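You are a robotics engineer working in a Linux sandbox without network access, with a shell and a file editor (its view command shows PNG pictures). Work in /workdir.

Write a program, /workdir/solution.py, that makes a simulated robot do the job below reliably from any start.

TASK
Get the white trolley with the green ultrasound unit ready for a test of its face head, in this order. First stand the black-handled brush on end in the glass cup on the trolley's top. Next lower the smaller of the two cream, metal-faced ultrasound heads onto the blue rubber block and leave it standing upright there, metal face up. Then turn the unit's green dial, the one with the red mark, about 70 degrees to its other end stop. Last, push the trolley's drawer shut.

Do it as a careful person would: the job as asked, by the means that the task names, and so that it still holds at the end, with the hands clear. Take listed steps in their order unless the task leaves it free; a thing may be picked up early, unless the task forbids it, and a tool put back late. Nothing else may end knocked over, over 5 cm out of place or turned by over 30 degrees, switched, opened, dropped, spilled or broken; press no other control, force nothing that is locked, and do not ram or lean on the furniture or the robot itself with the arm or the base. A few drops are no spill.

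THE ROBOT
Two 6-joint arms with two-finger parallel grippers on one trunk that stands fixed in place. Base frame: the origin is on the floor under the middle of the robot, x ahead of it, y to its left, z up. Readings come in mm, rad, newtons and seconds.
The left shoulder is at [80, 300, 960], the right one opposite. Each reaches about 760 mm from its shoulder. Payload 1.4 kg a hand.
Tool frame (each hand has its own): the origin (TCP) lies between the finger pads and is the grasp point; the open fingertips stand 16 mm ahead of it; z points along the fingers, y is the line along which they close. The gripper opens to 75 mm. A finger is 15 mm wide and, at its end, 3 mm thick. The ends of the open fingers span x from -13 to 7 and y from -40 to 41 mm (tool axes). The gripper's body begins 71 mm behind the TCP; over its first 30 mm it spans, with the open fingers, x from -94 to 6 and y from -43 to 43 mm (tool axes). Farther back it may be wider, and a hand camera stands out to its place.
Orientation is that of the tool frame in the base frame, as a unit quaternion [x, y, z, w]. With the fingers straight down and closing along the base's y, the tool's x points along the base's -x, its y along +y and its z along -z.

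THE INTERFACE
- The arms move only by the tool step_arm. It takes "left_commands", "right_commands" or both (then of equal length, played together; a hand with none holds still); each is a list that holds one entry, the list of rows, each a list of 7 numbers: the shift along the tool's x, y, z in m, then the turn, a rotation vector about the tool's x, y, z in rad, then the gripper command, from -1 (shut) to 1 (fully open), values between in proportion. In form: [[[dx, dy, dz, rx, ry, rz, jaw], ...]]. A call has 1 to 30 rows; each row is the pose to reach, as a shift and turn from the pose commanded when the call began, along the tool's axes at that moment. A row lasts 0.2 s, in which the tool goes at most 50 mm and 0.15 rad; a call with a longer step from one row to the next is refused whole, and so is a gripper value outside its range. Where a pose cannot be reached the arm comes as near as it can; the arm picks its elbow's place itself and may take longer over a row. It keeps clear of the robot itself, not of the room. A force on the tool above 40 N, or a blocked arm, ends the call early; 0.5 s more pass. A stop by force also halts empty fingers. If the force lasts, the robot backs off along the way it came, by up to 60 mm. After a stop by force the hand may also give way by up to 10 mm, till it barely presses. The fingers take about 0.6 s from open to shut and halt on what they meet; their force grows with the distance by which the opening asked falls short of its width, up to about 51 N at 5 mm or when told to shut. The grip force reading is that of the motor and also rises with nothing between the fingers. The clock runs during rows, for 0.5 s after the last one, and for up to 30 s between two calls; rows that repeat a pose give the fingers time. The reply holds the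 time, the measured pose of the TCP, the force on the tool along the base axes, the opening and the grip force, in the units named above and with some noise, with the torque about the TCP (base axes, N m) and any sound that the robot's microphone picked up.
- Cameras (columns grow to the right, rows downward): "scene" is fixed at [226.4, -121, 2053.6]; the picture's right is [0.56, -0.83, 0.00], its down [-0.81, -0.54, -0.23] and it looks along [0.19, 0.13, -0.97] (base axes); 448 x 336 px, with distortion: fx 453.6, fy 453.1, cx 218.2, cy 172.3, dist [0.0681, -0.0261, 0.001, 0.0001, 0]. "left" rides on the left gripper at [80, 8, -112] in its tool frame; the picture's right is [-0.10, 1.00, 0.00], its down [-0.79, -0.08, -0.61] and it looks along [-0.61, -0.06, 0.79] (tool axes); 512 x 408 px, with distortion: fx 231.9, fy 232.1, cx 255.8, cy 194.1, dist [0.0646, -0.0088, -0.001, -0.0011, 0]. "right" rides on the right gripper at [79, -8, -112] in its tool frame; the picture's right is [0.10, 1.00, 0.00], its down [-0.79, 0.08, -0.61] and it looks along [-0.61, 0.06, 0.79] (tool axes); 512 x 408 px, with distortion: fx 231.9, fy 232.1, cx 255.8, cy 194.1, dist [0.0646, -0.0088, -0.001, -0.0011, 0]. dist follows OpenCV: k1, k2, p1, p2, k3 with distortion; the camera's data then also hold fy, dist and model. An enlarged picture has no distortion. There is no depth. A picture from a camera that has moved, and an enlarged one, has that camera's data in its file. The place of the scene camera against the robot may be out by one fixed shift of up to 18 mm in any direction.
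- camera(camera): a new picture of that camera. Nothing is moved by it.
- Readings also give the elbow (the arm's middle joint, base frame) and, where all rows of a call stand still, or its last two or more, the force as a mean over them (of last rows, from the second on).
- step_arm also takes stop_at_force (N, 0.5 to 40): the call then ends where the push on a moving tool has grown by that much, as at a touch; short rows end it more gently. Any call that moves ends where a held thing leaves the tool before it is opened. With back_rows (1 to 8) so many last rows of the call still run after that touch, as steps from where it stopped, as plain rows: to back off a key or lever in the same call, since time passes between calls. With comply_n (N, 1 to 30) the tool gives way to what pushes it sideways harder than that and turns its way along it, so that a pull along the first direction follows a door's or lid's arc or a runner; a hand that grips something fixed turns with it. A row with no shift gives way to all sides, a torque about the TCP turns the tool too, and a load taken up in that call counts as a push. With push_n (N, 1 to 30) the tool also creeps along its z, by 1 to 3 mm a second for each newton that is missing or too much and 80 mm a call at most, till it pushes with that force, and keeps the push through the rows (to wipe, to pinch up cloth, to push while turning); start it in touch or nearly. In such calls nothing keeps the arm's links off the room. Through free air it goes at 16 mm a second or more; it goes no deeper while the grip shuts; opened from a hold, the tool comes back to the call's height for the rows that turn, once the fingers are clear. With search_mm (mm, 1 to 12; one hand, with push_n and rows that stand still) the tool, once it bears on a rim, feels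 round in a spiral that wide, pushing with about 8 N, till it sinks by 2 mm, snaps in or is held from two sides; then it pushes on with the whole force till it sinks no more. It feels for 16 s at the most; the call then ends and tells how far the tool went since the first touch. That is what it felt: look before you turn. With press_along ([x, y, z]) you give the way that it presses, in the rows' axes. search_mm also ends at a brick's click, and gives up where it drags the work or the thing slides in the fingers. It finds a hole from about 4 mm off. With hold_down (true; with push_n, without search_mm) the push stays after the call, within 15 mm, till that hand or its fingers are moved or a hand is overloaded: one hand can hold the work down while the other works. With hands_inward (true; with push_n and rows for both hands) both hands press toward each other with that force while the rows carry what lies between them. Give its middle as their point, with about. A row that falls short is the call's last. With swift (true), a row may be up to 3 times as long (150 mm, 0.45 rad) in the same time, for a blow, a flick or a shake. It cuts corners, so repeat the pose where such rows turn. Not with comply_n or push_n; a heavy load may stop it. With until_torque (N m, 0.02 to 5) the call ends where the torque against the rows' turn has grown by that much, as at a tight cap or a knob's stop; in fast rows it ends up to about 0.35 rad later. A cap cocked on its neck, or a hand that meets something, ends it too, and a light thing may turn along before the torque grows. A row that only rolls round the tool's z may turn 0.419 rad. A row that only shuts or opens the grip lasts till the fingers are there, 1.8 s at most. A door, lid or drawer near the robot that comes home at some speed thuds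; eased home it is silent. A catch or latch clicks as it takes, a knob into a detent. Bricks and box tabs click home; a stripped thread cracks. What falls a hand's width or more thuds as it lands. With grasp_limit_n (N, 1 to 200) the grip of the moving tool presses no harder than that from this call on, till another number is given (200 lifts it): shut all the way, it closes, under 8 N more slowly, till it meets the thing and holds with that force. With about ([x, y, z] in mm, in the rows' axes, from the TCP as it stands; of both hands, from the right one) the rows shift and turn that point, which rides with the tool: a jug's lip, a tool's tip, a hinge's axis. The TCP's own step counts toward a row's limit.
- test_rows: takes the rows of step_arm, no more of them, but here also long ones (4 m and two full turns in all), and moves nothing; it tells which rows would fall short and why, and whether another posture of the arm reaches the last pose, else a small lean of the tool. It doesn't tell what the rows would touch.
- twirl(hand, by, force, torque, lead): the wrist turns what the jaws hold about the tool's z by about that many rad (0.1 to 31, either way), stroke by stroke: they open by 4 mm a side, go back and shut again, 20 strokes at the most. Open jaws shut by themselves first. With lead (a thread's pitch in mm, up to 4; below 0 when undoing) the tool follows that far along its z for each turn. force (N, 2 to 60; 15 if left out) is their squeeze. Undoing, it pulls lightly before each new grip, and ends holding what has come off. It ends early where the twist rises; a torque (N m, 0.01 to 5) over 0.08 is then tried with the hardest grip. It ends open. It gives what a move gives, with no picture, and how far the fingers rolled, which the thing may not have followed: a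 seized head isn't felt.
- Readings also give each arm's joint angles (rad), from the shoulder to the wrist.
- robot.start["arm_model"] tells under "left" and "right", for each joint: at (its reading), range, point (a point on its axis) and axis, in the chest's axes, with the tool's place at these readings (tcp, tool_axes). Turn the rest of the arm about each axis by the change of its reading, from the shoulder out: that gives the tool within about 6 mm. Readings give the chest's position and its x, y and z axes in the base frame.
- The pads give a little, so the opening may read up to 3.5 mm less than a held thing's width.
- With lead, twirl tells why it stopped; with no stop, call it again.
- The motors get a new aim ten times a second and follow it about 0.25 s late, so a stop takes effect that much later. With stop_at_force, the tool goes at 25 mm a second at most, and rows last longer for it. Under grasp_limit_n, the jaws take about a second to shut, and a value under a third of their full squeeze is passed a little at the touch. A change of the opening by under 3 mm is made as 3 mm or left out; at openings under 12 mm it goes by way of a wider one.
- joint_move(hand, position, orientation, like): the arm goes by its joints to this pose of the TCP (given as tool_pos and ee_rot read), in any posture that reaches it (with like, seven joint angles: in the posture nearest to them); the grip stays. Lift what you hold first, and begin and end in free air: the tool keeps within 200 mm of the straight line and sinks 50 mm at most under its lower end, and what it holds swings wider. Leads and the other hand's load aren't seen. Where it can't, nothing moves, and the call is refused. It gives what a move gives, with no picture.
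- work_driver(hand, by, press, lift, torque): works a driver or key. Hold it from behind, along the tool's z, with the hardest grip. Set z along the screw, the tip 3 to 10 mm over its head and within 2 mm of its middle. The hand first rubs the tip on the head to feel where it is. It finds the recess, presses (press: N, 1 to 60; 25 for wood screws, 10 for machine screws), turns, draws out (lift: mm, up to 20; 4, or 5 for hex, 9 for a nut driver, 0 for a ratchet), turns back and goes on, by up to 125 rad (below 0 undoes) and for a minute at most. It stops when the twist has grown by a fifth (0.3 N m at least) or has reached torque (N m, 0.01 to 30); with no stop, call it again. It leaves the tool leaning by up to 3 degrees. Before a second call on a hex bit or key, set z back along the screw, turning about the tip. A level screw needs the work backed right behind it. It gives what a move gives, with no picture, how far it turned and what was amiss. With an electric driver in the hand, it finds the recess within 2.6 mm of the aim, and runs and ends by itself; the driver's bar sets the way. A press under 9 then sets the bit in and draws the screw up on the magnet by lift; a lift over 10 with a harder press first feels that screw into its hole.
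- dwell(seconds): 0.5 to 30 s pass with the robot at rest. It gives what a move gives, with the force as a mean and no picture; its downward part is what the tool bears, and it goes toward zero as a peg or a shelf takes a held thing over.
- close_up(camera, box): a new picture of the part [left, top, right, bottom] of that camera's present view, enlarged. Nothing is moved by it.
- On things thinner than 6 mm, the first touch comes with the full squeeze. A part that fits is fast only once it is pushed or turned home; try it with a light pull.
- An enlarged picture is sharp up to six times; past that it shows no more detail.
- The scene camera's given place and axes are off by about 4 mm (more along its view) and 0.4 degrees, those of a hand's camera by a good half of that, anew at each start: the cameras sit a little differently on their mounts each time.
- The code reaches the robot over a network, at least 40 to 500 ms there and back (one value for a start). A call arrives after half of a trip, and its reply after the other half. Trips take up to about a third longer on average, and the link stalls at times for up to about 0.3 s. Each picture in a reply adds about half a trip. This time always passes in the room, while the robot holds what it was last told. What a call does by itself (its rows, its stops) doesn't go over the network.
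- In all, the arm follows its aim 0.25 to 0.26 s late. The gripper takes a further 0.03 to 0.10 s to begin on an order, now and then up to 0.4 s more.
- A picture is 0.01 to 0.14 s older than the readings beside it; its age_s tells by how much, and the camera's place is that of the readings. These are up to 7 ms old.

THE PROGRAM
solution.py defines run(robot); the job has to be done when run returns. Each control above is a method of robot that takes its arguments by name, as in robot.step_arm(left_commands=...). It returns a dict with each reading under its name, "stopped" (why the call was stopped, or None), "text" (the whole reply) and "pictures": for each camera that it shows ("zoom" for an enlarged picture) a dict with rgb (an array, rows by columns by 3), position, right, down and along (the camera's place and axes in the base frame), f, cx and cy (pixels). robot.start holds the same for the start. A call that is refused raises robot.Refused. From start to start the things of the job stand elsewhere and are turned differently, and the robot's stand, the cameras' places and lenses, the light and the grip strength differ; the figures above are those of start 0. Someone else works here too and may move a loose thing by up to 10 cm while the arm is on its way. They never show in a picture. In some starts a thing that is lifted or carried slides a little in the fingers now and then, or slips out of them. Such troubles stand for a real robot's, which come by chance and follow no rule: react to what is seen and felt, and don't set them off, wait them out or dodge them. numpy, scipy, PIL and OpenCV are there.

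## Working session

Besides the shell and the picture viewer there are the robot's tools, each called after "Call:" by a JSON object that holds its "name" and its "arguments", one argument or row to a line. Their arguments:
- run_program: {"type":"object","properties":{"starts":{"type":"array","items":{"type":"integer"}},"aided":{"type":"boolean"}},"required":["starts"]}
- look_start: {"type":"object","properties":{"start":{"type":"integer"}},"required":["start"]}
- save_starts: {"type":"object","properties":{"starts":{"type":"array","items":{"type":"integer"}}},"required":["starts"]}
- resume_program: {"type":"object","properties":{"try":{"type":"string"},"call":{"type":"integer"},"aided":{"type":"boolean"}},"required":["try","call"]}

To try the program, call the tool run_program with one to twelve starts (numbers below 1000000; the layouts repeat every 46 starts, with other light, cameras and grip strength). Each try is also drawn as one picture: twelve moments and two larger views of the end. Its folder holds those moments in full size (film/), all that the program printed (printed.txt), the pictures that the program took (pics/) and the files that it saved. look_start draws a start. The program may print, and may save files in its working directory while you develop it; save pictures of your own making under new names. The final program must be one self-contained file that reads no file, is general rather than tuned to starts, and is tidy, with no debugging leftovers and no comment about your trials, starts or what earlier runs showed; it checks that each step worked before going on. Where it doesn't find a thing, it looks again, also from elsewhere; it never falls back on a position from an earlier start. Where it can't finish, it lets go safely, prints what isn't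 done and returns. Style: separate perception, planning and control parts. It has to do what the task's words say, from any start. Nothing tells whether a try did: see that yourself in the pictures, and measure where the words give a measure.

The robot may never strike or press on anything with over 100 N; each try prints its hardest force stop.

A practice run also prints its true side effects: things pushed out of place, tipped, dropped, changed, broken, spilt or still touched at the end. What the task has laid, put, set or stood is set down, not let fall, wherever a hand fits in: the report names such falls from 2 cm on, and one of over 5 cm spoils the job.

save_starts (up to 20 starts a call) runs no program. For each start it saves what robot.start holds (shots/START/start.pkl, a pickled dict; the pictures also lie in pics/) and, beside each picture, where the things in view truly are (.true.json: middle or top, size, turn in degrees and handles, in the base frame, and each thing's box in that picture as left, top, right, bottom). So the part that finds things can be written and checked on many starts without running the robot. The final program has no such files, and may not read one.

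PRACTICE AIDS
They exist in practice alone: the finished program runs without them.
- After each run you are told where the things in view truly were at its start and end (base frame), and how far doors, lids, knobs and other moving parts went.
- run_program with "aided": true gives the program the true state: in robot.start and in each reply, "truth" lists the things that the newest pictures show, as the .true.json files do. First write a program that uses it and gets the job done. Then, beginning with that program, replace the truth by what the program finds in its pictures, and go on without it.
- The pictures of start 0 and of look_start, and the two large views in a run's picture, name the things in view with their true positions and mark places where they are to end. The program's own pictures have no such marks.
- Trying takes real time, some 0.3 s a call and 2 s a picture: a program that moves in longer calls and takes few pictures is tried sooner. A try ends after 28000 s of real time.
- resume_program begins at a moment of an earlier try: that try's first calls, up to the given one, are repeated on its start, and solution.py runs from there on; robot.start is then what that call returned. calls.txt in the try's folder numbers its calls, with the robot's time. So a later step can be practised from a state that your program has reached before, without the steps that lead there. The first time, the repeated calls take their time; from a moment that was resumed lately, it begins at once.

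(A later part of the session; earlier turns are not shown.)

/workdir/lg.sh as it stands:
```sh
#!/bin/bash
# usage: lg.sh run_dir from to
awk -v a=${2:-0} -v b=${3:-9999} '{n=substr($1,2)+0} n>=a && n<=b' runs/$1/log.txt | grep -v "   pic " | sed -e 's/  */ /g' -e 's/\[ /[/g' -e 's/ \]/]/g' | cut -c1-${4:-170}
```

```bash
cd /workdir && ./lg.sh 011_start9 28 62 165 | grep -v "align\|plan_view\|settle"
```

```text
[30] line right at [68.8 3.3 802.2] miss [-0.3 1. 0.7] [0. -0.1 0.1] w27.6 F[-2.1 -1.2 -1.9] 7.3s
[31] find_lying_brush Match(v[87.65, 10.4, 6.29] p[-40.3 9.8 770.] z[100. 0.5 0.] s[85 99 99 66] f[98 96 52 81]) 
[32] line right at [70.4 8.7 788.3] miss [1. 3.4 8.5] [0.8 -0.6 0.] w27.6 F[-5. -1.8 2.9] 4.1s
[33] TRUE mask brush ((47, 18, 772), 1, 16)
[33] grip (0, 30) right at [71.5 12.4 790.4] w8.4 F[2. -1.1 2.5] 4.0s
[34] REPLY stopped in row 10 (right hand): the held thing left the tool; the commanded pose is now the measured one ["right joints allow a turn about the tool's z of
[34] TRUE mask brush ((63, 2, 770), -12, 0)
[34] PRINT stand the brush in the cup: the right arm was stopped: stopped in row 10 (right hand): the held thing left the tool; the commanded pose is now the measure
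[37] travel right at [-253.2 206.7 996.7] miss [0.4 -0.4 2.8] [0.3 0.1 0.2] w0.0 F[-3.3 -4.2 0.6] dq [0.1 -0.4 -0.5 0.4 -0.3 0.1] 49.4s
[37] PRINT stand the brush in the cup: the brush is not in the fingers
[38] grip (28.0,) right at [-252.8 207.7 996.6] w28.1 F[-3.6 -7. -0.7] 2.1s
[39] line right at [-250.1 159.8 1005.] miss [0.7 -0.1 -6.] [-0.7 -0.4 -0.2] w28.1 F[3.7 4.3 1.3] 3.9s
[41] find_lying_brush Match(v[-170.47, 304.69, 5.72] p[-278.7 373.1 770.] z[84.5 -53.5 0.] s[84 99 36 43] f[20 69 19 74]) 
[42] travel right at [-29.4 -152.7 874.7] miss [-0.7 0.8 0.2] [-0.2 -0.4 -0.1] w28.1 F[3.5 2.7 -1.7] dq [-0.5 -0.1 -0.2 -0.2 0.7 0.] 8.0s
[45] find_lying_brush Match(v[102.47, -7.28, 6.04] p[-21.7 23.9 770.] z[97. -24.3 0.] s[99 99 99 80] f[95 63 82 80]) 3.4s
[45] plan_brush (right, False, Plan(c1.1 clr35 p[83.9 -6.4 783.6] z[-10.6 28.9 -95.1]), Plan(c1.6 clr17 p[-242.5 151.9 906.4] z[3. 93.2 -36.1])) 
[46] grip (28.0,) right at [-29.8 -153.5 874.2] w28.1 F[1.2 2.2 -0.2] 4.2s
[47] travel right at [87.4 -17. 854.4] miss [-0.3 -0.7 1.7] [-0. -0.3 -0.1] w28.1 F[-7.8 -0.4 0.5] dq [-0.1 -0.6 -0.8 -0.3 -0.3 0.1] 5.3s
[48] find_lying_brush Match(v[102.2, -6.49, 6.08] p[-23.2 19.1 770.] z[98. -20. 0.] s[86 99 99 64] f[96 97 99 77]) 
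[49] line right at [84.8 -8. 803.6] miss [0.1 1.1 2.2] [-0.1 -0.1 -0.1] w28.1 F[-8.1 -1.1 0.7] 3.4s
[50] find_lying_brush Match(v[101.9, -6.67, 6.08] p[-23.5 19.2 770.] z[97.9 -20.2 0.] s[83 99 99 65] f[96 98 93 76]) 
[51] line right at [83.6 -6.2 782.4] miss [0.3 0.4 2.8] [0.2 -0.1 0.1] w28.1 F[-0.2 -0.9 1.9] 4.0s
[52] TRUE mask brush ((61, -7, 772), -11, 13)
[52] grip (0, 30) right at [82.2 -13. 782.4] w8.6 F[0.3 -1.6 3.5] 4.2s
[53] TRUE mask brush ((66, -4, 820), -17, 24)
[53] line right at [85.8 -16.1 848.8] miss [-1.7 0.6 -3.9] [-0.7 0.5 0.1] w8.2 F[-2.3 -0.4 -2.1] 7.3s
[54] TRUE mask brush ((-246, -168, 817), 64, 39)
[55] TRUE mask brush ((-256, 226, 959), 103, 81)
[56] TRUE mask brush ((-243, 233, 962), 135, 83)
[56] travel right at [-245.7 215.6 995.8] miss [0.2 -1.2 1.] [0. -0. -0.1] w8.2 F[0.8 1.7 1.1] dq [-0. -0.7 -1.1 -0.4 0.2 -0.1] 66.4s
[59] find_cup Match(v[-245.05, 216.34] p[-245.1 216.3 765.] z[0. 0. 100.] s[77 99] f[65 97]) 
[59] find_held Match(v[10.09, -1.04, 17.8, -0.06] p[-230.5 227.8 869.7] z[-11.3 13.3 98.5] s[99 69 96 59] f[91 71 64 82]) 2.9s
[60] TRUE mask brush ((-249, 218, 967), 98, 83)
[60] travel right at [-247.8 200.8 1001.5] miss [-1.7 0.3 -10.1] [-0.9 -0.2 0.2] w8.2 F[3.7 3.7 1.2] dq [-0.1 -0.8 -0. -0.1 0.1 -0.1] 10.9s
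```

```bash
cd /workdir && ./lg.sh 011_start2 54 125 150 | grep -v "align\|settle"
```

```text
[54] grip (70.0,) left at [-385.6 220.7 1007.2] w69.9 F[-3.2 -0.7 -1.7] 
[55] travel left at [-237.8 -16.6 947.5] miss [-1.2 -0.6 -1.2] [-0.2 0.5 0.] w69.9 F[1.5 -2.6 -0.4] dq [-0. -0.2 -0.1 -0.5 -0.3 0.2] 4.0s
[56] find_head Match(v[-190.9, 11.7] p[-190.9 11.7 765.] z[0. 0. 100.] s[99 99 121] f[99 98 57]) 
[57] line left at [-216. -2.5 912.5] miss [-0.6 0. -1.] [0. 0.3 -0.3] w69.9 F[-1.2 0.2 2.1] 3.5s
[58] find_head Match(v[-191.57, 11.38] p[-191.6 11.4 765.] z[0. 0. 100.] s[99 99 117] f[99 96 56]) 
[59] line left at [-197. 8.4 877.6] miss [-1.7 -0.9 -1.6] [0.1 0.4 -0.1] w69.9 F[-4.7 3.4 0.] 3.8s
[60] TRUE face ultrasound head ((-190, 10, 834), -90, 0)
[60] grip (0, 35) left at [-195.9 8.6 877.6] w48.1 F[-2.3 2.2 -0.1] 3.5s
[61] TRUE face ultrasound head ((-197, 11, 879), -90, 2)
[61] line left at [-201.2 8.9 922.9] miss [-5.1 0.6 -8.3] [-0.1 1.6 0.1] w48.1 F[-0.3 1. -4.2] 4.8s
[62] TRUE face ultrasound head ((-233, 93, 880), -105, 2)
[63] TRUE face ultrasound head ((-227, 94, 888), -105, 0)
[63] line left at [-233.6 93.9 930.5] miss [-0.2 -0.3 -0.6] [-0.2 0.1 -0.2] w48.1 F[2.2 -1.2 -3.4] 10.0s
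[67] find_block Match(v[-231.37, 94.85, -0.01] p[-231.4 94.9 765.] z[0. 0. 100.] s[83] f[94]) 
[67] find_held Match(v[-1.63, -0.63, 0.62, 0.0] p[-228.1 94.2 816.9] z[0.3 0.4 100.] s[96 73 97] f[96 80 70]) 2.8s
[68] TRUE face ultrasound head ((-231, 95, 870), -106, 0)
[68] line left at [-237.3 94.2 912.9] miss [0. 0.2 2.2] [-0.2 -0.2 -0.5] w48.1 F[-0.2 -1.5 1.9] 12.3s
[69] TRUE face ultrasound head ((-231, 94, 870), -106, 0)
[69] grip (70.0,) left at [-237.3 94.2 912.4] w70.3 F[-2.1 -0.1 0.3] 2.9s
[70] line left at [-277.3 84.5 977.] miss [1.9 0.8 3.3] [0.1 -0.9 -0.2] w70.3 F[-0.5 -0.9 -1.9] 3.9s
[73] find_head Match(v[-232.28, 94.77] p[-232.3 94.8 801.] z[0. 0. 100.] s[99 99 135] f[97 92 63]) 
[76] find_dial Match(v[0.54, 0.75, -0.68] p[170.5 40.5 853.8] z[0. -100. 0.] s[99 99] f[93 88]) 
[76] plan_dial None 
[76] plan_dial Plan(c0.3 clr7 p[177.9 -8.9 858.4] z[-14.4 98.5 -9.8]) 
[77] travel left at [-547.8 227.6 1039.6] miss [-0.4 -0.2 0.2] [0.5 0.1 0.] w70.3 F[0.5 -1.2 -1.7] dq [-0.2 0.4 -0.3 -0.3 0.3 -0.1] 4.8s
[78] grip (36.0,) right at [37.8 -370.1 1040.5] w36.3 F[-0.5 0.9 -1.9] 
[79] travel right at [162.5 -24.1 863.2] miss [-1.4 -0.4 -0.4] [0.1 0.3 -0.] w36.3 F[0.8 -0.3 1.5] dq [0. -0. 0.4 0.5 -0. 0.4] 6.6s
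[80] line right at [166.8 14.1 858.8] miss [-0.4 0.3 1.] [0.2 -0. -0.3] w36.3 F[-3.6 0.2 2.9] 3.2s
[83] line right at [168.5 36. 854.7] miss [-0.6 0.6 0.1] [-0.1 0. 0.3] w36.3 F[-0.5 1.4 0.7] 5.1s
[84] grip (0, 25) right at [169.2 35.7 853.8] w23.7 F[-2.9 0.5 2.2] 3.2s
[85] REPLY None ["right joints allow a turn about the tool's z of: [1.222, -2.793]", 'chest position: [-0.0, -0.0, 959.9]', 'chest axes: [[1.0, 0.0, 0
[85] TRUE ultrasound unit head dial 70.0
[85] line right at [173.4 34.6 854.] miss [1.9 -0.7 -0.] [0.5 -2.4 0.4] w23.7 F[-5.8 1.8 2.3] 12.6s
[86] grip (36.0,) right at [172.5 35.2 855.] w35.5 F[-4.7 1.2 2.6] 2.9s
[87] line right at [176.4 -10.5 851.1] miss [-1.5 -1.6 -7.3] [-0.4 0.8 0.2] w35.5 F[5.7 -1.4 -3.] 3.0s
[92] find_dial Match(v[1.62, 1.14, 0.51] p[171.6 40.5 854.1] z[0. -100. 0.] s[99 99] f[97 96]) 
[92] plan_dial None 
[92] plan_dial Plan(c0.2 clr6 p[169. -8.5 853.1] z[0. 100. 0.]) 
[93] grip (36.0,) right at [176.2 -10.7 851.8] w35.5 F[4.7 0.1 -2.3] 2.6s
[94] travel right at [169.3 -23.4 854.6] miss [0.3 0.1 1.7] [0. -0.1 0.] w35.5 F[0. -0.3 1.7] dq [0. -0.2 -0. -0.2 -0. -0.] 2.9s
[95] line right at [168.9 14.8 855.6] miss [-0.1 0.3 2.8] [0.3 -0.2 -0.2] w35.5 F[-4.6 1. 2.] 2.7s
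[98] line right at [168.6 37.1 851.3] miss [-0.4 0.6 -1.5] [-0.2 0.1 -0.] w35.5 F[-1.2 -0.6 2.5] 4.6s
[99] TRUE ultrasound unit head dial 69.9
[99] grip (0, 25) right at [168.1 37. 851.7] w24.1 F[-1. -0.3 1.3] 3.7s
[100] TRUE ultrasound unit head dial 70.0
[100] line right at [169.8 36.2 853.] miss [0.8 -0.3 -0.1] [0.2 -2.4 -0.] w24.1 F[1. -0.5 -1.7] 4.9s
[101] grip (36.0,) right at [169.8 37.3 853.7] w36.3 F[-2.6 0.2 1.4] 2.7s
[102] line right at [166.5 -8.5 845.5] miss [-2.5 -0. -7.6] [-0.9 0.9 -0.1] w36.3 F[4.3 -0.7 -3.2] 3.3s
[106] find_dial Match(v[2.17, 0.71, 0.57] p[172.2 40.5 853.7] z[0. -100. 0.] s[99 99] f[98 96]) 
[108] find_drawer Match(v[103.65] p[0. -142.2 708.] z[0. -100. 0.] s[99 99] f[52 99]) 
[108] plan_view Plan(c5.8 clr76 p[48.8 -229.5 847.9] z[-36.1 62.2 -69.4]) 
[109] travel right at [45.6 -230. 847.2] miss [-3.2 -0.5 -0.7] [-0.2 0.6 0.1] w36.3 F[1.8 -0.7 -1.5] dq [-0.1 -0. 0.4 0.2 0. -0.] 6.3s
[112] find_drawer Match(v[102.04] p[0. -140.5 708.] z[0. -100. 0.] s[99 99] f[89 99]) 
[112] plan_drawer Plan(c3.8 clr13 p[-54.8 -31.2 713.] z[61.2 61.2 -50.]) 
[112] plan_drawer Plan(c0.5 clr25 p[49. -36.3 709.1] z[-25. 93.3 -25.9]) 
[113] grip (0,) right at [45.3 -230.1 847.3] w0.0 F[1.6 -0.5 -1.9] 3.7s
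[114] travel right at [46.1 -178.7 708.1] miss [-2.9 -0.3 -1.] [-0. 0.4 -0.1] w0.0 F[0.3 -1.4 2.6] dq [0.1 0.3 0.6 1.4 0.1 -1.] 7.0s
[115] REPLY None ["right joints allow a turn about the tool's z of: [2.443, -1.571]", 'chest position: [-0.2, -0.1, 959.9]', 'chest axes: [[1.0, 0.0, 
[115] TRUE white trolley drawer -0.0
[115] line right at [48.9 -36.9 710.6] miss [-0.1 -6.6 1.4] [-0.2 1.5 0.1] w0.0 F[-7.8 -4.8 7.6] 10.2s
[116] line right at [46.5 -87.6 706.6] miss [-2.5 -1.2 -2.5] [-0.2 0.6 -0.] w0.0 F[1.1 1.1 -3.2] 4.0s
[120] find_drawer Match(v[-1.23] p[0. -37.3 708.] z[0. -100. 0.] s[99 95] f[96 99]) 
[120] PRINT The job is done.
[120] PRINT calls 120 pics 58 579s
```

```bash
cd /workdir && ls && wc -l src/* && cat src/1_geometry.py src/2_models.py
```

```text
build.py
cams.pkl
core.py
ed.py
fitbody.py
fits.pkl
fits2.pkl
harness.py
kin.py
lg.sh
old
pics
plan0.py
probe.py
replay.py
runs
shorts.py
shots
show.py
solution.py
src
start0
stitched.pkl
t1.py
t2.py
t3.py
t4.py
t5.py
t6.py
t7.py
t8.py
tmp
tools.py
view.png
vis0.py
  111 src/1_geometry.py
  190 src/2_models.py
  258 src/3_views.py
  213 src/4_things.py
  308 src/5_planning.py
  239 src/6_control.py
  366 src/7_job.py
 1685 total
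"""Gets the ultrasound trolley ready: brush into the cup, face head onto the block, dial turned, drawer shut.

Lengths are in mm, angles in rad. All work is done in the trolley's frame: x runs along its front from left to
right, y from its front to its back, z up from the floor. Parts: geometry, models, perception, planning, control, job.
"""
import copy
from collections import namedtuple

import cv2
import numpy as np
from scipy.sparse.csgraph import dijkstra
from scipy.spatial.transform import Rotation

# ======================================================================================================================
# Geometry
# ======================================================================================================================

X, Y, Z = 0, 1, 2
UP = np.array([0., 0., 1.])
DEG = np.pi / 180


def unit(v):
    v = np.asarray(v, float)
    return v / (np.linalg.norm(v, axis=-1, keepdims=True) + 1e-12)


def length(v):
    return np.linalg.norm(v, axis=-1)


def vectors(x, y, z):
    return np.stack(np.broadcast_arrays(x, y, z), -1).astype(float)


def grid(*axes):
    return np.stack(np.meshgrid(*axes, indexing='ij'), -1).reshape(-1, len(axes)).astype(float)


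def pose(turn=np.eye(3), place=(0., 0., 0.)):
    """One 4x4 pose or a stack of them."""
    turn, place = np.asarray(turn, float), np.asarray(place, float)
    result = np.zeros(np.broadcast_shapes(turn.shape[:-2], place.shape[:-1]) + (4, 4))
    result[..., :3, :3], result[..., :3, 3], result[..., 3, 3] = turn, place, 1
    return result


def shift(x=0., y=0., z=0.):
    return pose(place=vectors(x, y, z))


def spin(axis, angle):
    angle = np.asarray(angle, float)
    i, j = (axis + 1) % 3, (axis + 2) % 3
    result = np.zeros(angle.shape + (4, 4))
    result[..., axis, axis] = result[..., 3, 3] = 1
    result[..., i, i] = result[..., j, j] = np.cos(angle)
    result[..., j, i], result[..., i, j] = np.sin(angle), -np.sin(angle)
    return result


def inverse(frame):
    back = np.swapaxes(frame[..., :3, :3], -1, -2)
    return pose(back, -(back @ frame[..., :3, 3:])[..., 0])


def carry(frame, points):
    """Points (n x 3) of a frame, or of each of a stack of frames, in the outer frame."""
    return np.asarray(points, float) @ np.swapaxes(frame[..., :3, :3], -1, -2) + frame[..., None, :3, 3]


def facing(place, z_axis, x_hint):
    z_axis = unit(z_axis)
    y_axis = unit(np.cross(z_axis, x_hint))
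    return pose(np.stack(np.broadcast_arrays(np.cross(y_axis, z_axis), y_axis, z_axis), -1), place)


def nudged(frame, change):
    """The frame turned about its own origin by change[:3] and moved by change[3:], both in the outer axes."""
    turn = Rotation.from_rotvec(change[..., :3].reshape(-1, 3)).as_matrix().reshape(change.shape[:-1] + (3, 3))
    return pose(turn @ frame[..., :3, :3], frame[..., :3, 3] + change[..., 3:])


def difference(frame, reference):
    """The change that nudges the reference into the frame."""
    turn = frame[..., :3, :3] @ np.swapaxes(reference[..., :3, :3], -1, -2)
    moved = frame[..., :3, 3] - reference[..., :3, 3]
    return np.concatenate([Rotation.from_matrix(turn.reshape(-1, 3, 3)).as_rotvec().reshape(moved.shape), moved], -1)


def slide(start, end, steps):
    """Poses along the straight way from start to end, both included; for stacks, along the second axis."""
    change = difference(end, start)[..., None, :] * np.linspace(0, 1, steps + 1)[:, None]
    return nudged(start[..., None, :, :], change)


def ray_entry(eye, rays, boxes):
    """Where each ray first enters each box, in lengths of that ray; infinite for a miss."""
    boxes = np.asarray(boxes, np.float32) - np.repeat(eye, 2).astype(np.float32)
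    slope = 1 / np.where(np.abs(rays) < 1e-9, 1e-9, rays).astype(np.float32)
    near, far = 0., np.inf
    for axis in (X, Y, Z):
        low, high = slope[..., axis, None] * boxes[:, 2 * axis], slope[..., axis, None] * boxes[:, 2 * axis + 1]
        near, far = np.maximum(near, np.minimum(low, high)), np.minimum(far, np.maximum(low, high))
    return np.where(near < far, near, np.inf)


def chain(start, end, count, radius):
    return [(*centre, radius) for centre in np.linspace(start, end, count)]


# ======================================================================================================================
# Models: the arms
# ======================================================================================================================

class Arm:
    """Kinematics of one arm in the base frame. Joints: yaw, three pitches, wrist swing, roll."""
    SHOULDER, UPPER, FORE, ELBOW, WRIST, TOOL_X, TOOL_Z = 20., 264., 245., 60., 74.2, 43.8, 166.1
    JOINTS = [0, 1, 3, 4, 5, 6]
    ZERO = np.array([0, 0, 0, 0, np.pi / 2, 0])
    RANGE = np.array([[-2.583, 3.019], [-1.536, 2.059], [0.035, 3.054], [-1.536, 1.536], [0.035, 3.107],
                      [-2.059, 2.059]])
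    MASSES = [((0, 0, 130), 1.2), ((-55, 0, 130), 0.9), ((-30, 0, 55), 0.45), ((0, 0, 10), 0.4), ((-40, 0, -85), 0.7)]

    def __init__(self, side):
        self.side = side
        mirror = 1 if side == 'left' else -1
        self.base = np.array([60., 300. * mirror, 960.])
        self.sign = np.array([-mirror, 1, 1, 1, -mirror, -mirror])
        ends = (self.RANGE - self.ZERO[:, None]) * self.sign[:, None]
        self.low, self.high = ends.min(1), ends.max(1)
        self.rest = np.array([22. * mirror, -8, 98, 80, 0, 45 * mirror]) * DEG

    def links(self, q):
        """Frames of the upper arm, the forearm, the two wrist links and the tool."""
        q = np.moveaxis(np.asarray(q, float), -1, 0)
        upper = shift(*self.base) @ spin(Z, q[0]) @ shift(x=self.SHOULDER) @ spin(Y, q[1])
        fore = upper @ shift(z=self.UPPER) @ spin(Y, q[2])
        wrist = fore @ shift(x=-self.ELBOW, z=self.FORE) @ spin(Y, q[3])
        swing = wrist @ shift(z=self.WRIST) @ spin(X, q[4])
        return [upper, fore, wrist, swing, swing @ spin(Z, q[5]) @ shift(x=self.TOOL_X, z=self.TOOL_Z)]

    def tool(self, q):
        return self.links(q)[-1]

    def balls(self, q, parts, frame=np.eye(4)):
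        """Balls fixed to the links, in the base frame or as carried by another."""
        return np.concatenate([carry_balls(frame @ link, part) for link, part in zip(self.links(q), parts)],
                              -2).astype(np.float32)

    def solve(self, tool):
        """Joint angles for tool poses, and how far the elbow is from stretched (negative: out of reach)."""
        turn = tool[..., :3, :3]
        wrist = tool[..., :3, 3] - turn[..., Z] * self.TOOL_Z - turn[..., X] * self.TOOL_X - self.base
        yaw = np.arctan2(wrist[..., Y], wrist[..., X])
        local = spin(Z, -yaw)[..., :3, :3] @ turn
        pitch = np.arctan2(local[..., X, Z], local[..., Z, Z]) % (2 * np.pi)
        out = length(wrist[..., :2]) - self.SHOULDER - self.WRIST * np.sin(pitch)
        rise = wrist[..., Z] - self.WRIST * np.cos(pitch)
        fore = np.hypot(self.FORE, self.ELBOW)
        cosine = (out ** 2 + rise ** 2 - self.UPPER ** 2 - fore ** 2) / (2 * self.UPPER * fore)
        bend = np.arccos(np.clip(cosine, -1, 1))
        shoulder = np.arctan2(out, rise) - np.arctan2(fore * np.sin(bend), self.UPPER + fore * np.cos(bend))
        elbow = bend + np.arctan2(self.ELBOW, self.FORE)
        q = np.stack([yaw, shoulder, elbow, pitch - shoulder - elbow, -np.arcsin(np.clip(local[..., Y, Z], -1, 1)),
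                      np.arctan2(local[..., Y, X], local[..., Y, Y])], -1)
        return q, np.where(cosine > 1, 1 - cosine, bend)

    def weight(self, q):
        """Torque of the arm's own weight on each joint (N m)."""
        links = self.links(q)
        torque = np.zeros(np.shape(q))
        for joint, (link, axis) in enumerate([(0, Y), (1, Y), (2, Y), (3, X), (3, Z)], start=1):
            for frame, (centre, mass) in list(zip(links, self.MASSES))[joint - 1:]:
                lever = (carry(frame, [centre])[..., 0, :] - links[link][..., :3, 3]) / 1000
                torque[..., joint] += (links[link][..., :3, axis] * np.cross(lever, -9.81 * mass * UP)).sum(-1)
        return torque


LINK_BALLS = [np.array(balls, float) for balls in (
    chain((0, 0, 60), (0, 0, 264), 5, 40),
    chain((0, 0, 0), (-55, 0, 55), 2, 42) + chain((-60, 0, 90), (-60, 0, 245), 6, 37),
    chain((0, 0, 30), (-60, 0, 45), 3, 27) + chain((-45, 0, 72), (-65, 0, 72), 2, 37),
    chain((0, 0, -5), (0, 0, 65), 4, 32))]
PALM_BALLS = np.array([(88, 0, -122, 24)] + chain((0, 0, -122), (60, 0, -122), 4, 9)
                      + [(x, y, -86, 17) for x in (-8, -32, -56, -80) for y in (-28, 0, 28)], float)
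ROUGH_BALLS = [part[::2] for part in LINK_BALLS] + [np.array(
    [(88, 0, -122, 24)] + [(x, y, -80, 26) for x in (-12, -72) for y in (-26, 26)]
    + [(-4, y, z, 22) for y in (-24, 24) for z in (-38, -4)], float)]
FINGER_SECTIONS = [(14, 4, (-6, -1, 4)), (7, 6, (-10, -3, 3)), (-2, 9, (-14, 1)), (-14, 12, (-20, 0)),
                   (-28, 16, (-28, -2)), (-44, 20, (-42, -22, -3)), (-62, 24, (-80, -55, -30, -5))]
FINGER_HULL = [(6, 0, 16), (6, 3, 16), (-8, 0, 16), (-8, 3, 16), (7, 0, -72), (7, 26, -68), (-90, 0, -62),
               (-90, 26, -62), (6, 20, -45)]
PALM_HULL = grid((-94, 8), (-46, 46), (-74, -100))
TRUNK = [[-75, 165, -430, 430, 780, 880, 0], [-100, 50, -60, 60, 0, 2500, 30], [60, 60, 300, 300, 860, 1000, 62],
         [60, 60, -300, -300, 860, 1000, 62], [-3000, 3000, -3000, 3000, 1500, 3000, 0]]
OPEN, FINGERTIP = 75., 16.


def finger_balls(opening):
    return np.array([(x, side * (opening + thick) / 2, z, thick / 2)
                     for side in (-1, 1) for z, thick, xs in FINGER_SECTIONS for x in xs])


def carry_balls(frame, balls):
    centres = carry(frame, balls[:, :3])
    return np.concatenate([centres, np.broadcast_to(balls[:, 3:], centres.shape[:-1] + (1,))], -1)


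# ======================================================================================================================
# Models: the trolley and the things on it. Boxes are [x from, x to, y from, y to, z from, z to].
# ======================================================================================================================

TOP = 765.
BOARD = [-277, 277, -13, 379, 747.3, TOP]
UNIT = [-160, 250, 61, 321, 782, 1032.7]
PANEL = [-144.8, 234.5, 59, 61, 815.5, 900.7]
SCREEN = [23.3, 217, 231, 232, 1080, 1179]
MONITOR = [12, 228, 232, 255, 1069, 1190]
RAILS = [[-298, -283, 0, 364, 798, 822], [283, 298, 0, 364, 798, 822]]
POSTS = [[x, x + 21, y, y + 36, 0, 824] for x in (-301, 280) for y in (-20.5, 348)]
DRAWER_FRONT = np.array([-275.6, 275.6, -21.4, -7.5, 637.5, 744.2])
KNOB, DRAWER_TRAVEL = np.array([0, -38.5, 708]), 270.
DIAL = np.array([170, 40.5, 853])
DIAL_RADIUS, DIAL_STOP = 11., 35 * DEG
BUTTONS = [np.array([45, 55.8, 857]), np.array([-95, 55.6, 857])]
SOLIDS = np.array([UNIT, PANEL, BOARD] + RAILS + POSTS + [MONITOR], float)


def lathe(tint, profile, weight=1., step=3.):
    """A patch of colour on a surface of revolution about z, from a profile of (height, radius)."""
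    points, normals = [], []
    for (z0, r0), (z1, r1) in zip(profile, profile[1:]):
        rings = max(round(np.hypot(z1 - z0, r1 - r0) / step), 1)
        for t in (np.arange(rings) + .5) / rings:
            radius = r0 + t * (r1 - r0)
            count = max(round(2 * np.pi * radius / step), 1)
            angle = (np.arange(count) + 0.618 * len(points)) * 2 * np.pi / count
            points.append(vectors(radius * np.cos(angle), radius * np.sin(angle), z0 + t * (z1 - z0)))
            normals.append(unit(vectors((z1 - z0) * np.cos(angle), (z1 - z0) * np.sin(angle), r0 - r1)))
    return tint, np.concatenate(points), np.concatenate(normals), weight * step ** 2


def sheet(tint, points, normal, area):
    return tint, points, np.tile(np.array(normal, float), (len(points), 1)), area


class Outline:
    """The edges that a body of revolution shows: its two sides, and rims given as (height, radius, upward lean)."""

    def __init__(self, profile, rims):
        heights, radii = np.array(profile, float).T
        self.z = np.arange(heights[0] + 1.5, heights[-1], 3)
        self.radius = np.interp(self.z, heights, radii)
        self.flare = np.interp(self.z + .5, heights, radii) - np.interp(self.z - .5, heights, radii)
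        angle = np.arange(24) * np.pi / 12
        outward = vectors(np.cos(angle), np.sin(angle), 0)
        self.rim = np.concatenate([outward * radius + z * UP for z, radius, _ in rims])
        self.rim_normal = np.concatenate([outward + lean * UP for _, _, lean in rims])

    def seen_from(self, eyes):
        """Points, tangents and the length of edge that each stands for, for eyes (n x 1 x 3) in the body's frame."""
        cosine = (self.radius + self.flare * (eyes[..., Z] - self.z)) / (length(eyes[..., :2]) + 1e-6)
        parts = []
        for side in (-1, 1):
            angle = np.arctan2(eyes[..., Y], eyes[..., X]) + side * np.arccos(np.clip(cosine, -1, 1))
            outward = vectors(np.cos(angle), np.sin(angle), 0)
            points = outward * self.radius[:, None] + self.z[:, None] * UP
            parts.append((points, outward * self.flare[:, None] + UP,
                          3 * (np.abs(cosine) < 1) * length(unit(eyes - points)[..., :2])))
        rim = np.broadcast_to(self.rim, (len(eyes),) + self.rim.shape)
        front = (self.rim_normal * (eyes - rim)).sum(-1) > 0
        parts.append((rim, unit(np.cross(UP, rim)), front * length(rim[..., :2]) * np.pi / 12))
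        return [np.concatenate(part, 1) for part in zip(*parts)]


Shape = namedtuple('Shape', 'patches outline', defaults=[None])
BRUSH_LENGTH, FERRULE = 175., 128.
HEAD_HEIGHT, CUP_HEIGHT, CUP_FLOOR, BLOCK_HEIGHT = 138., 90., 7., 36.
BRUSH = Shape([lathe('dark', [(1, 3.6), (115, 5)], 1, 2), lathe('gold', [(117, 5.2), (140, 5.2)], 4, 2),
               lathe('hair', [(144, 4), (172, 4)], 1, 2)],
              Outline([(0, 3.6), (115, 5), (140, 5.2)], [(0, 3, -1), (116, 5.2, 0), (140.5, 5.2, 0)]))
HEAD = Shape([lathe('plain', [(4, 13.5), (12, 16.3), (75, 15.4), (106, 23.7), (118, 24)], 0.5, 4),
              lathe('sage', [(119, 25), (130, 25), (130, 22)], 4, 2.5)],
             Outline([(0, 9.5), (4, 13.5), (12, 16.3), (75, 15.4), (106, 23.7), (118, 24.2), (120, 25), (130, 25)],
                     [(0, 9.5, -0.6), (119, 24.7, 0), (130, 24.7, 0.5), (138, 20.5, 3)]))
CUP = Shape([lathe('amber', [(2, 29), (90, 31.5), (90, 0)], 1, 4), lathe('clear', [(0, 39), (5, 35)], 3, 4)])
BLOCK_TOP = grid(*[np.arange(-40, 41, 4)] * 2, [BLOCK_HEIGHT])
BLOCK_SIDE = grid([42], np.arange(-36, 37, 4), np.arange(14, 33, 4))
BLOCK = Shape([sheet('blue', BLOCK_TOP[length(BLOCK_TOP[:, :2]) < 52], UP, 16)] + [
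    sheet('blue', carry(spin(Z, a), BLOCK_SIDE), (np.cos(a), np.sin(a), 0), 16) for a in np.arange(4) * np.pi / 2])
DIAL_KNOB = Shape([lathe('bottle', [(-18, 11.5), (0, 10.5), (0, 9)], 1, 1.5),
                   sheet('red', grid((-0.8, 0, 0.8), np.arange(2.5, 9, 0.5), [0]), UP, 4)])
DRAWER_KNOB = Shape([lathe('black', [(-7, 14.5), (-2, 14), (0, 10), (0, 0)], 1, 2),
                     sheet('pale', grid(np.r_[-60:-33:4, 36:61:4], np.arange(-20, 21, 4), [-17]), UP, 4),
                     sheet('pale', grid(np.arange(-60, 61, 4), [36], (-28, -24, -20)), (0, 1, 0), 6)])
BALLS = {'brush': np.array(chain((0, 0, 5), (0, 0, 169), 12, 6)),
         'head': np.array(chain((0, 0, 15), (0, 0, 85), 4, 18) + [(0, 0, 105, 23), (0, 0, 121, 25)])}
NO_BALLS = np.zeros((0, 4))
```

```bash
cd /workdir && cat src/5_planning.py
```

```text
# ======================================================================================================================
# Planning
# ======================================================================================================================

Plan = namedtuple('Plan', 'cost index tools joints clearance')


def post(x, y, low, high, radius, half=0.):
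    """An obstacle: a box with its upright sides pushed out by a radius."""
    return [x - half, x + half, y - half, y + half, low, high, radius]


def obstacles(things, drawer):
    """What the arms keep clear of, by name, from the known poses of things and how far the drawer is out."""
    room = {
        'board': [[-280, 280, -14, 380, 0, TOP, 0]],
        'unit': [[-148, 238, 73, 309, TOP, 1033, 12], PANEL + [0]] + [post(b[X], 63, 846, 868, 0, 8) for b in BUTTONS],
        'dial': [[159, 181, 40, 59, 842, 864, 0]],
        'frame': [[-301, -280, -21, 385, 0, 825, 0], [280, 301, -21, 385, 0, 825, 0],
                  [-155, 235, 205, 290, 1033, 1195, 0], [-280, -160, 255, 380, TOP, 835, 0]],
        'drawer': [[-276, 276, DRAWER_FRONT[2] - drawer, -14, 637, 745, 0]],
        'knob': [[-15, 15, KNOB[Y] - drawer, -14, 693, 723, 0]],
        'surroundings': [[-3000, 3000, 430, 3000, 0, 3000, 0], [380, 3000, -3000, 3000, 0, 3000, 0],
                         [-3000, 3000, -3000, 3000, 0, 590, 0]]}
    for name, frame in things.items():
        x, y, z = frame[:3, 3]
        if name == 'cup':
            room[name] = [post(x, y, z, z + CUP_HEIGHT, 32)]
        elif name == 'block':
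            room[name] = [post(x, y, z, z + BLOCK_HEIGHT, 20, 28)]
        else:
            balls = carry_balls(frame, BALLS[name])
            room[name] = [post(x, y, z - r * .7, z + r * .7, r) for x, y, z, r in balls]
    return room


class Planner:
    """Reach, clearance and routes of one arm, in true joint angles and the trolley's frame."""

    def __init__(self, arm, calibration, room, other, opening, load=NO_BALLS):
        self.arm, self.calibration, self.trolley = arm, calibration, calibration.trolley()
        self.room, self.other, self.opening, self.loaded = room, other, opening, len(load) > 0
        self.names = np.array([name for name, solids in room.items() for _ in solids])
        self.solids = np.array([solid for solids in room.values() for solid in solids], np.float32)
        x, y, z = calibration.mounts['scene'][:3, 3]
        self.trunk = np.array(TRUNK + [post(x, y, z - 100, z + 500, 90)], np.float32)
        fingers = finger_balls(opening)
        self.balls = LINK_BALLS + [np.concatenate([PALM_BALLS, fingers, load])]
        self.contact = np.r_[np.zeros(sum(map(len, LINK_BALLS)) + len(PALM_BALLS), bool),
                             (fingers[:, Z] > -35) & (not self.loaded), np.ones(len(load), bool)]

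    def holding(self, name, held):
        """The planner for when this thing is in the hand, at that pose in the tool's frame."""
        room = {key: solids for key, solids in self.room.items() if key != name}
        return Planner(self.arm, self.calibration, room, self.other, self.opening, carry_balls(held, BALLS[name]))

    def tools(self, q):
        return inverse(self.trolley) @ self.arm.tool(q)

    def joints(self, tools):
        """Joint angles for tool poses, and how much (rad) is left to the nearest limit."""
        q, bend = self.arm.solve(self.trolley @ tools)
        read = q - self.calibration.offsets(self.arm.side)
        spare = np.minimum(np.minimum(q, read) - self.arm.low, self.arm.high - np.maximum(q, read)).min(-1)
        return q, np.minimum(spare - 0.04, (bend - 0.25) / 2)

    def clearance(self, q, touching=()):
        """The least gap to anything; the load, or else the fingertips, may meet what is named as touching."""
        balls = self.arm.balls(q, self.balls, inverse(self.trolley))
        gaps = solid_gaps(balls[..., :3], self.solids) - balls[..., 3:]
        gaps[..., np.outer(self.contact, np.isin(self.names, touching))] = 1e3
        return np.minimum(gaps.min((-1, -2)), np.minimum(self.own_clearance(q, 0), self.own_clearance(q, 1)))

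    def own_clearance(self, q, as_read):
        """The least gap to the robot itself, either truly or as the robot reckons it from its readings."""
        other, other_q = self.other
        balls = self.arm.balls(q - as_read * self.calibration.offsets(self.arm.side), ROUGH_BALLS)
        others = other.balls(other_q - as_read * self.calibration.offsets(other.side), ROUGH_BALLS)
        upper, fore, hand = len(ROUGH_BALLS[0]), len(ROUGH_BALLS[1]), len(ROUGH_BALLS[-1])
        trunk = solid_gaps(balls[..., upper:, :3], self.trunk) - balls[..., upper:, 3:]
        return np.min([trunk.min((-1, -2)), ball_gaps(balls[..., upper:, :], others) - 10,
                       ball_gaps(balls[..., -hand:, :], balls[..., :upper + fore, :]) + 25], 0)

    def best(self, paths, costs, least, ample, touching=()):
        """The cheapest of many tool paths that can be reached and stay clear; tight ones cost more."""
        q, spare = self.joints(paths)
        spare = np.where((np.abs(np.diff(q, axis=1)) < 0.7).all((1, 2)), spare.min(1), -1)
        costs = costs + 12 * np.maximum(0.15 - spare, 0)
        order, plan = np.argsort(np.where(spare > 0, costs, np.inf))[:min((spare > 0).sum(), 2400)], None
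        for first in range(0, len(order), 60):
            batch = order[first:first + 60]
            if plan and costs[batch[0]] >= plan.cost:
                break
            clear = self.clearance(q[batch], touching).min(1)
            total = np.where(clear > least, costs[batch] + 3 * ramp(clear, ample, least) ** 2, np.inf)
            k = total.argmin()
            if total[k] < (plan.cost if plan else np.inf):
                plan = Plan(total[k], batch[k], paths[batch[k]], q[batch[k]], clear[k])
        return plan

    def route(self, start, goal, margin, rng):
        """Joint waypoints from start to goal that keep the margin, except close to tight ends; None if none.

        A load is kept low."""
        ends, way = np.array([start, goal]), None
        room = np.minimum(self.clearance(ends), margin) - 4

        def free(q):
            return self.clearance(q) > np.minimum((room + 40 * length(q[:, None] - ends)).min(1), margin)

        def passable(a, b):
            q = np.linspace(a, b, int(np.abs(b - a).sum() / 0.04) + 2)
            return free(q[::6]).all() and free(q).all()

        def costs(nodes):
            middles = self.arm.tool((nodes[:, None] + nodes) / 2)[..., Z, 3]
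            height = np.maximum(middles - 900, 0) / (100 if self.loaded else 400)
            return length((nodes[:, None] - nodes) * [1.5, 1.5, 1.2, .8, .8, .5]) * (1 + height) + 0.3

        if passable(start, goal):
            return ends
        for spread in (.3, .5, .2, .35, .12):
            guide = ends if way is None else way
            along = rng.uniform(0, len(guide) - 1, 500)
            near = np.stack([np.interp(along, np.arange(len(guide)), angles) for angles in guide.T], 1)
            near = near + rng.normal(size=near.shape) * spread
            away = self.tools(ends)[rng.integers(2, size=80)] @ shift(z=-rng.uniform(0, 120, 80))
            away = self.joints(shift(*rng.normal((0, 0, 70), 50, (80, 3)).T) @ away)[0]
            nodes = rng.permutation(np.r_[away, near])
            reached, spare = self.joints(self.tools(nodes))
            nodes = nodes[(spare > 0.03) & (np.abs(reached - nodes).max(1) < 1e-3)]
            nodes = np.r_[ends, guide[1:-1], nodes[free(nodes)][:110]]
            found = shortest_way(nodes, costs(nodes), passable)
            way = way if found is None else found
        return way


def shortest_way(nodes, costs, passable):
    """The cheapest way from the first node to the second, its legs being checked only as they come into question."""
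    checked = set()
    for _ in range(400):
        before, way = dijkstra(costs, indices=1, return_predecessors=True)[1], [0]
        if before[0] < 0:
            break
        while way[-1] != 1:
            way.append(before[way[-1]])
        for a, b in zip(way, way[1:]):
            if (a, b) not in checked and not passable(nodes[a], nodes[b]):
                costs[a, b] = costs[b, a] = np.inf
                break
            checked.add((a, b))
        else:
            return nodes[way]
    return None


def ball_gaps(balls, others):
    """The least gap between two sets of balls."""
    apart = length(balls[..., :, None, :3] - others[..., None, :, :3])
    return (apart - balls[..., :, None, 3] - others[..., None, :, 3]).min((-1, -2))


def solid_gaps(points, solids):
    """Signed distance of points from each obstacle."""
    out = [np.maximum(solids[:, 2 * k] - points[..., k, None], points[..., k, None] - solids[:, 2 * k + 1])
           for k in (X, Y, Z)]
    flat = np.hypot(np.maximum(out[X], 0), np.maximum(out[Y], 0)) + np.minimum(np.maximum(out[X], out[Y]), 0)
    flat -= solids[:, 6]
    return np.hypot(np.maximum(flat, 0), np.maximum(out[Z], 0)) + np.minimum(np.maximum(flat, out[Z]), 0)


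def in_sight(eyes, targets, boxes):
    """For each eye and target: whether no box is between them."""
    return np.array([ray_entry(eye, targets - eye, boxes).min(-1) > 0.97 for eye in eyes])


def plan_view(planner, now, targets, boxes, margin, avoid, rng, distance=(200, 420)):
    """A pose from which the hand's camera sees the targets past its own fingers, unlike the poses to avoid."""
    count, middle = 5000, targets.mean(0)
    azimuth, rise = rng.uniform(0, 2 * np.pi, count), rng.uniform(15 * DEG, 75 * DEG, count)
    back = vectors(np.cos(azimuth) * np.cos(rise), np.sin(azimuth) * np.cos(rise), np.sin(rise))
    cameras = facing(middle + back * rng.uniform(*distance, (count, 1)), -back, rng.normal(size=(count, 3)))
    cameras = cameras @ spin(X, -rng.uniform(18, 28, count) * DEG)
    tools = cameras @ inverse(planner.calibration.mount(planner.arm.side))
    q, spare = planner.joints(tools)
    if not (spare > 0.05).any():
        return None
    cameras, tools, q = cameras[spare > 0.05], tools[spare > 0.05], q[spare > 0.05]

    def seen(points):
        local = carry(inverse(cameras), points)
        across, down = np.moveaxis(local[..., :2] / np.maximum(local[..., 2:], 1), -1, 0)
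        framed = (np.abs(across) < 0.95) & (np.abs(down) < 0.75) & ((down < -0.17) | (np.abs(across) > 0.75))
        return (framed & in_sight(cameras[:, :3, 3], points, boxes)).mean(1)

    marks = np.r_[grid(PANEL[:2], [55], PANEL[4:]), grid(UNIT[:2], [55], (790, 1030)), [[45, 50, 857]]]
    head_on = ramp(unit(marks[-1] - cameras[:, :3, 3])[:, Y], 0, 0.45)
    costs = 12 * (1 - seen(targets)) + 4 * (1 - seen(marks) * (1 + head_on) / 2) + 0.4 * length(q - now)
    costs += length(cameras[:, :3, 3] - middle) / 300 + 0.5 * length(q - planner.arm.rest)
    for earlier in avoid:
        costs += 3 * np.exp(-length(q - earlier) ** 2 / 0.7)
    return planner.best(tools[:, None], costs, margin, margin + 15)


BRUSH_GRIP, BRUSH_OPENING, HEAD_OPENING, DIAL_OPENING = 108., 28., 70., 36.


def plan_brush_pick(planner, brush, bristles_down, tilt, flip):
    """Down onto a lying brush, the fingers tilted toward the end that goes into the cup."""
    lean = np.arange(-35, 36, 5) * DEG
    axis = brush @ brush_end(bristles_down) @ shift(z=BRUSH_GRIP)
    axis = facing(axis[:3, 3], axis[:3, Z], -UP) @ spin(Z, lean)
    hand = spin(Y, np.pi / 2 + tilt) @ spin(Z, flip) @ shift(x=1, z=-FINGERTIP)
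    lowest = carry(axis @ hand, grid((-8, 6), (-8, 8), [FINGERTIP]))[..., Z].min(1)
    grasps = axis @ shift(x=(lowest - axis[:, Z, 3] + 5) / np.cos(lean)) @ hand
    above = pose(place=70 * unit(UP - grasps[:, :3, Z])) @ grasps
    costs = (lean / (14 * DEG)) ** 2
    return planner.best(slide(above, grasps, 3), costs, 4, 20, ('board', 'brush', 'drawer'))


def plan_brush_place(planner, cup, held, bristles_down):
    """Down into the cup, to where the brush leans away from the block, then the hand back."""
    planner, held = planner.holding('brush', held), held @ brush_end(bristles_down)
    azimuth, lean, roll = grid(np.arange(0, 181, 30), (6, 13, 20), np.arange(0, 360, 15)).T * DEG
    turn = spin(Z, azimuth) @ spin(Y, lean) @ spin(Z, roll)
    foot = cup @ spin(Z, azimuth) @ shift(x=-45 * np.tan(lean), z=CUP_FLOOR + 3)
    above = cup @ shift(z=CUP_HEIGHT + 30) @ turn @ inverse(held)
    inside = pose(place=foot[:, :3, 3]) @ turn @ inverse(held)
    paths = np.concatenate([slide(above, inside, 3), (inside @ shift(z=-60))[:, None]], 1)
    costs = ((azimuth - np.pi / 2) / (80 * DEG)) ** 2 + ((lean - 12 * DEG) / (10 * DEG)) ** 2
    return planner.best(paths, costs, 4, 20, ('cup', 'board', 'block', 'head'))


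def plan_brush(planners, brush, cup):
    """The arm, the end that goes down and the way to pick it up, such that it can then be put into the cup."""
    options = []
    for bristles_down in (False, True):
        for planner in planners:
            for tilt, flip in grid(np.arange(0, 41, 10) * DEG, (0, np.pi)):
                pick = plan_brush_pick(planner, brush, bristles_down, tilt, flip)
                if pick:
                    place = plan_brush_place(planner, cup, inverse(pick.tools[-1]) @ brush, bristles_down)
                    if place:
                        cost = pick.cost + place.cost + (tilt / (35 * DEG)) ** 2 + 6 * bristles_down
                        options.append((cost, planner.arm.side, bristles_down, pick, place))
        if options and min(option[0] for option in options) < 7:
            break
    return min(options, key=lambda option: option[0])[1:] if options else None


def plan_head_carry(planner, head, block, held):
    """The upright head up, round the unit's corner, over the block and down on it, then the hand back."""
    turn = np.arange(-90, 91, 15) * DEG
    start, goal = head[:3, 3], block[:3, 3] + BLOCK_HEIGHT * UP
    corner = np.array([min(start[X], UNIT[0] - 45), start[Y]])
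    high = max(start[Z], goal[Z]) + 16
    stops = [(start, 0), ((*start[:2], high), 0), ((*corner, high), .5), ((*goal[:2], high), 1), (goal, 1)]
    yaw = np.arctan2(head[Y, X], head[X, X])
    paths = np.stack([shift(*place) @ spin(Z, yaw + turn * part) @ inverse(held) for place, part in stops], 1)
    paths = np.concatenate([paths, paths[:, -1:] @ shift(z=-75)], 1)
    return planner.holding('head', held).best(paths, (turn / (70 * DEG)) ** 2, 3, 20, ('board', 'block'))


def plan_head(planners, head, block):
    """The arm and its way to take the standing head by its collar, such that it can then be set on the block.

    The camera is best under the hand, where it sees the whole head."""
    azimuth, pitch, flip = grid(np.arange(0, 360, 15), (35, 45, 55, 65, 75), (0, 180)).T * DEG
    grasps = head @ shift(z=122) @ spin(Z, azimuth) @ spin(Y, np.pi / 2 + pitch) @ spin(Z, flip) @ shift(x=8, z=4)
    paths, options = slide(grasps @ shift(z=-85), grasps, 3), []
    for planner in planners:
        costs = ((pitch - 55 * DEG) / (25 * DEG)) ** 2 + 4 * (grasps[:, Z, X] > 0)
        for _ in range(8):
            pick = planner.best(paths, costs, 4, 20, ('head',))
            if not pick:
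                break
            costs[pick.index] = 1e3
            place = plan_head_carry(planner, head, block, inverse(pick.tools[-1]) @ head)
            if place:
                options.append((pick.cost + place.cost, planner.arm.side, pick, place))
    return min(options, key=lambda option: option[0])[1:] if options else None


def plan_dial(planner, wanted):
    """In to pinch the dial, a stroke about its axis (clockwise above 0), as long as wanted if it can be, and out."""
    roll, tilt, stroke, bite = grid(np.arange(0, 360, 10) * DEG, np.arange(-60, 61, 10) * DEG,
                                    wanted * np.array([1, .7, .5, .35, .25]), (12, 8)).T
    reach = 7 * np.abs(np.sin(tilt)) * np.cos(tilt)
    hand = spin(X, np.pi) @ shift(z=bite - reach) @ spin(Y, tilt) @ shift(x=1, z=-FINGERTIP)
    turning = np.stack([on_front(DIAL, roll + stroke * part) @ hand for part in np.linspace(0, 1, 7)], 1)
    paths = np.concatenate([turning[:, :1] @ shift(z=-60), turning, turning[:, -1:] @ shift(z=-45)], 1)
    costs = (tilt / (25 * DEG)) ** 2 + 8 * (1 - stroke / wanted) + (12 - bite) / 4
    return planner.best(paths, costs, 2, 8, ('dial',))


def plan_drawer(planner, out):
    """Shut fingertips against the drawer's front, along with it and a little beyond its shut place."""
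    x, swing, pitch, roll = grid([-220, -150, -90, -45, 45, 90], np.arange(-60, 61, 15) * DEG,
                                 np.arange(0, 61, 15) * DEG, np.arange(0, 360, 45) * DEG).T
    shut = shift(x, DRAWER_FRONT[2], 705) @ spin(Z, swing) @ spin(X, -np.pi / 2 - pitch) @ spin(Z, roll)
    shut = shut @ shift(z=-FINGERTIP)
    slant = np.arccos(shut[:, Y, Z])
    costs = (slant / (35 * DEG)) ** 2 + (x / 150) ** 2
    costs += np.where(planner.joints(shift(y=50) @ shut)[1] > 0, 0, 5)
    costs += np.where(planner.joints(shift(y=-out - 40) @ shut)[1] > 0, 0, 1e3)
    return planner.best(slide(shift(y=-out - 40) @ shut, shut, 4), costs, 8, 25, ('drawer', 'board'))
```

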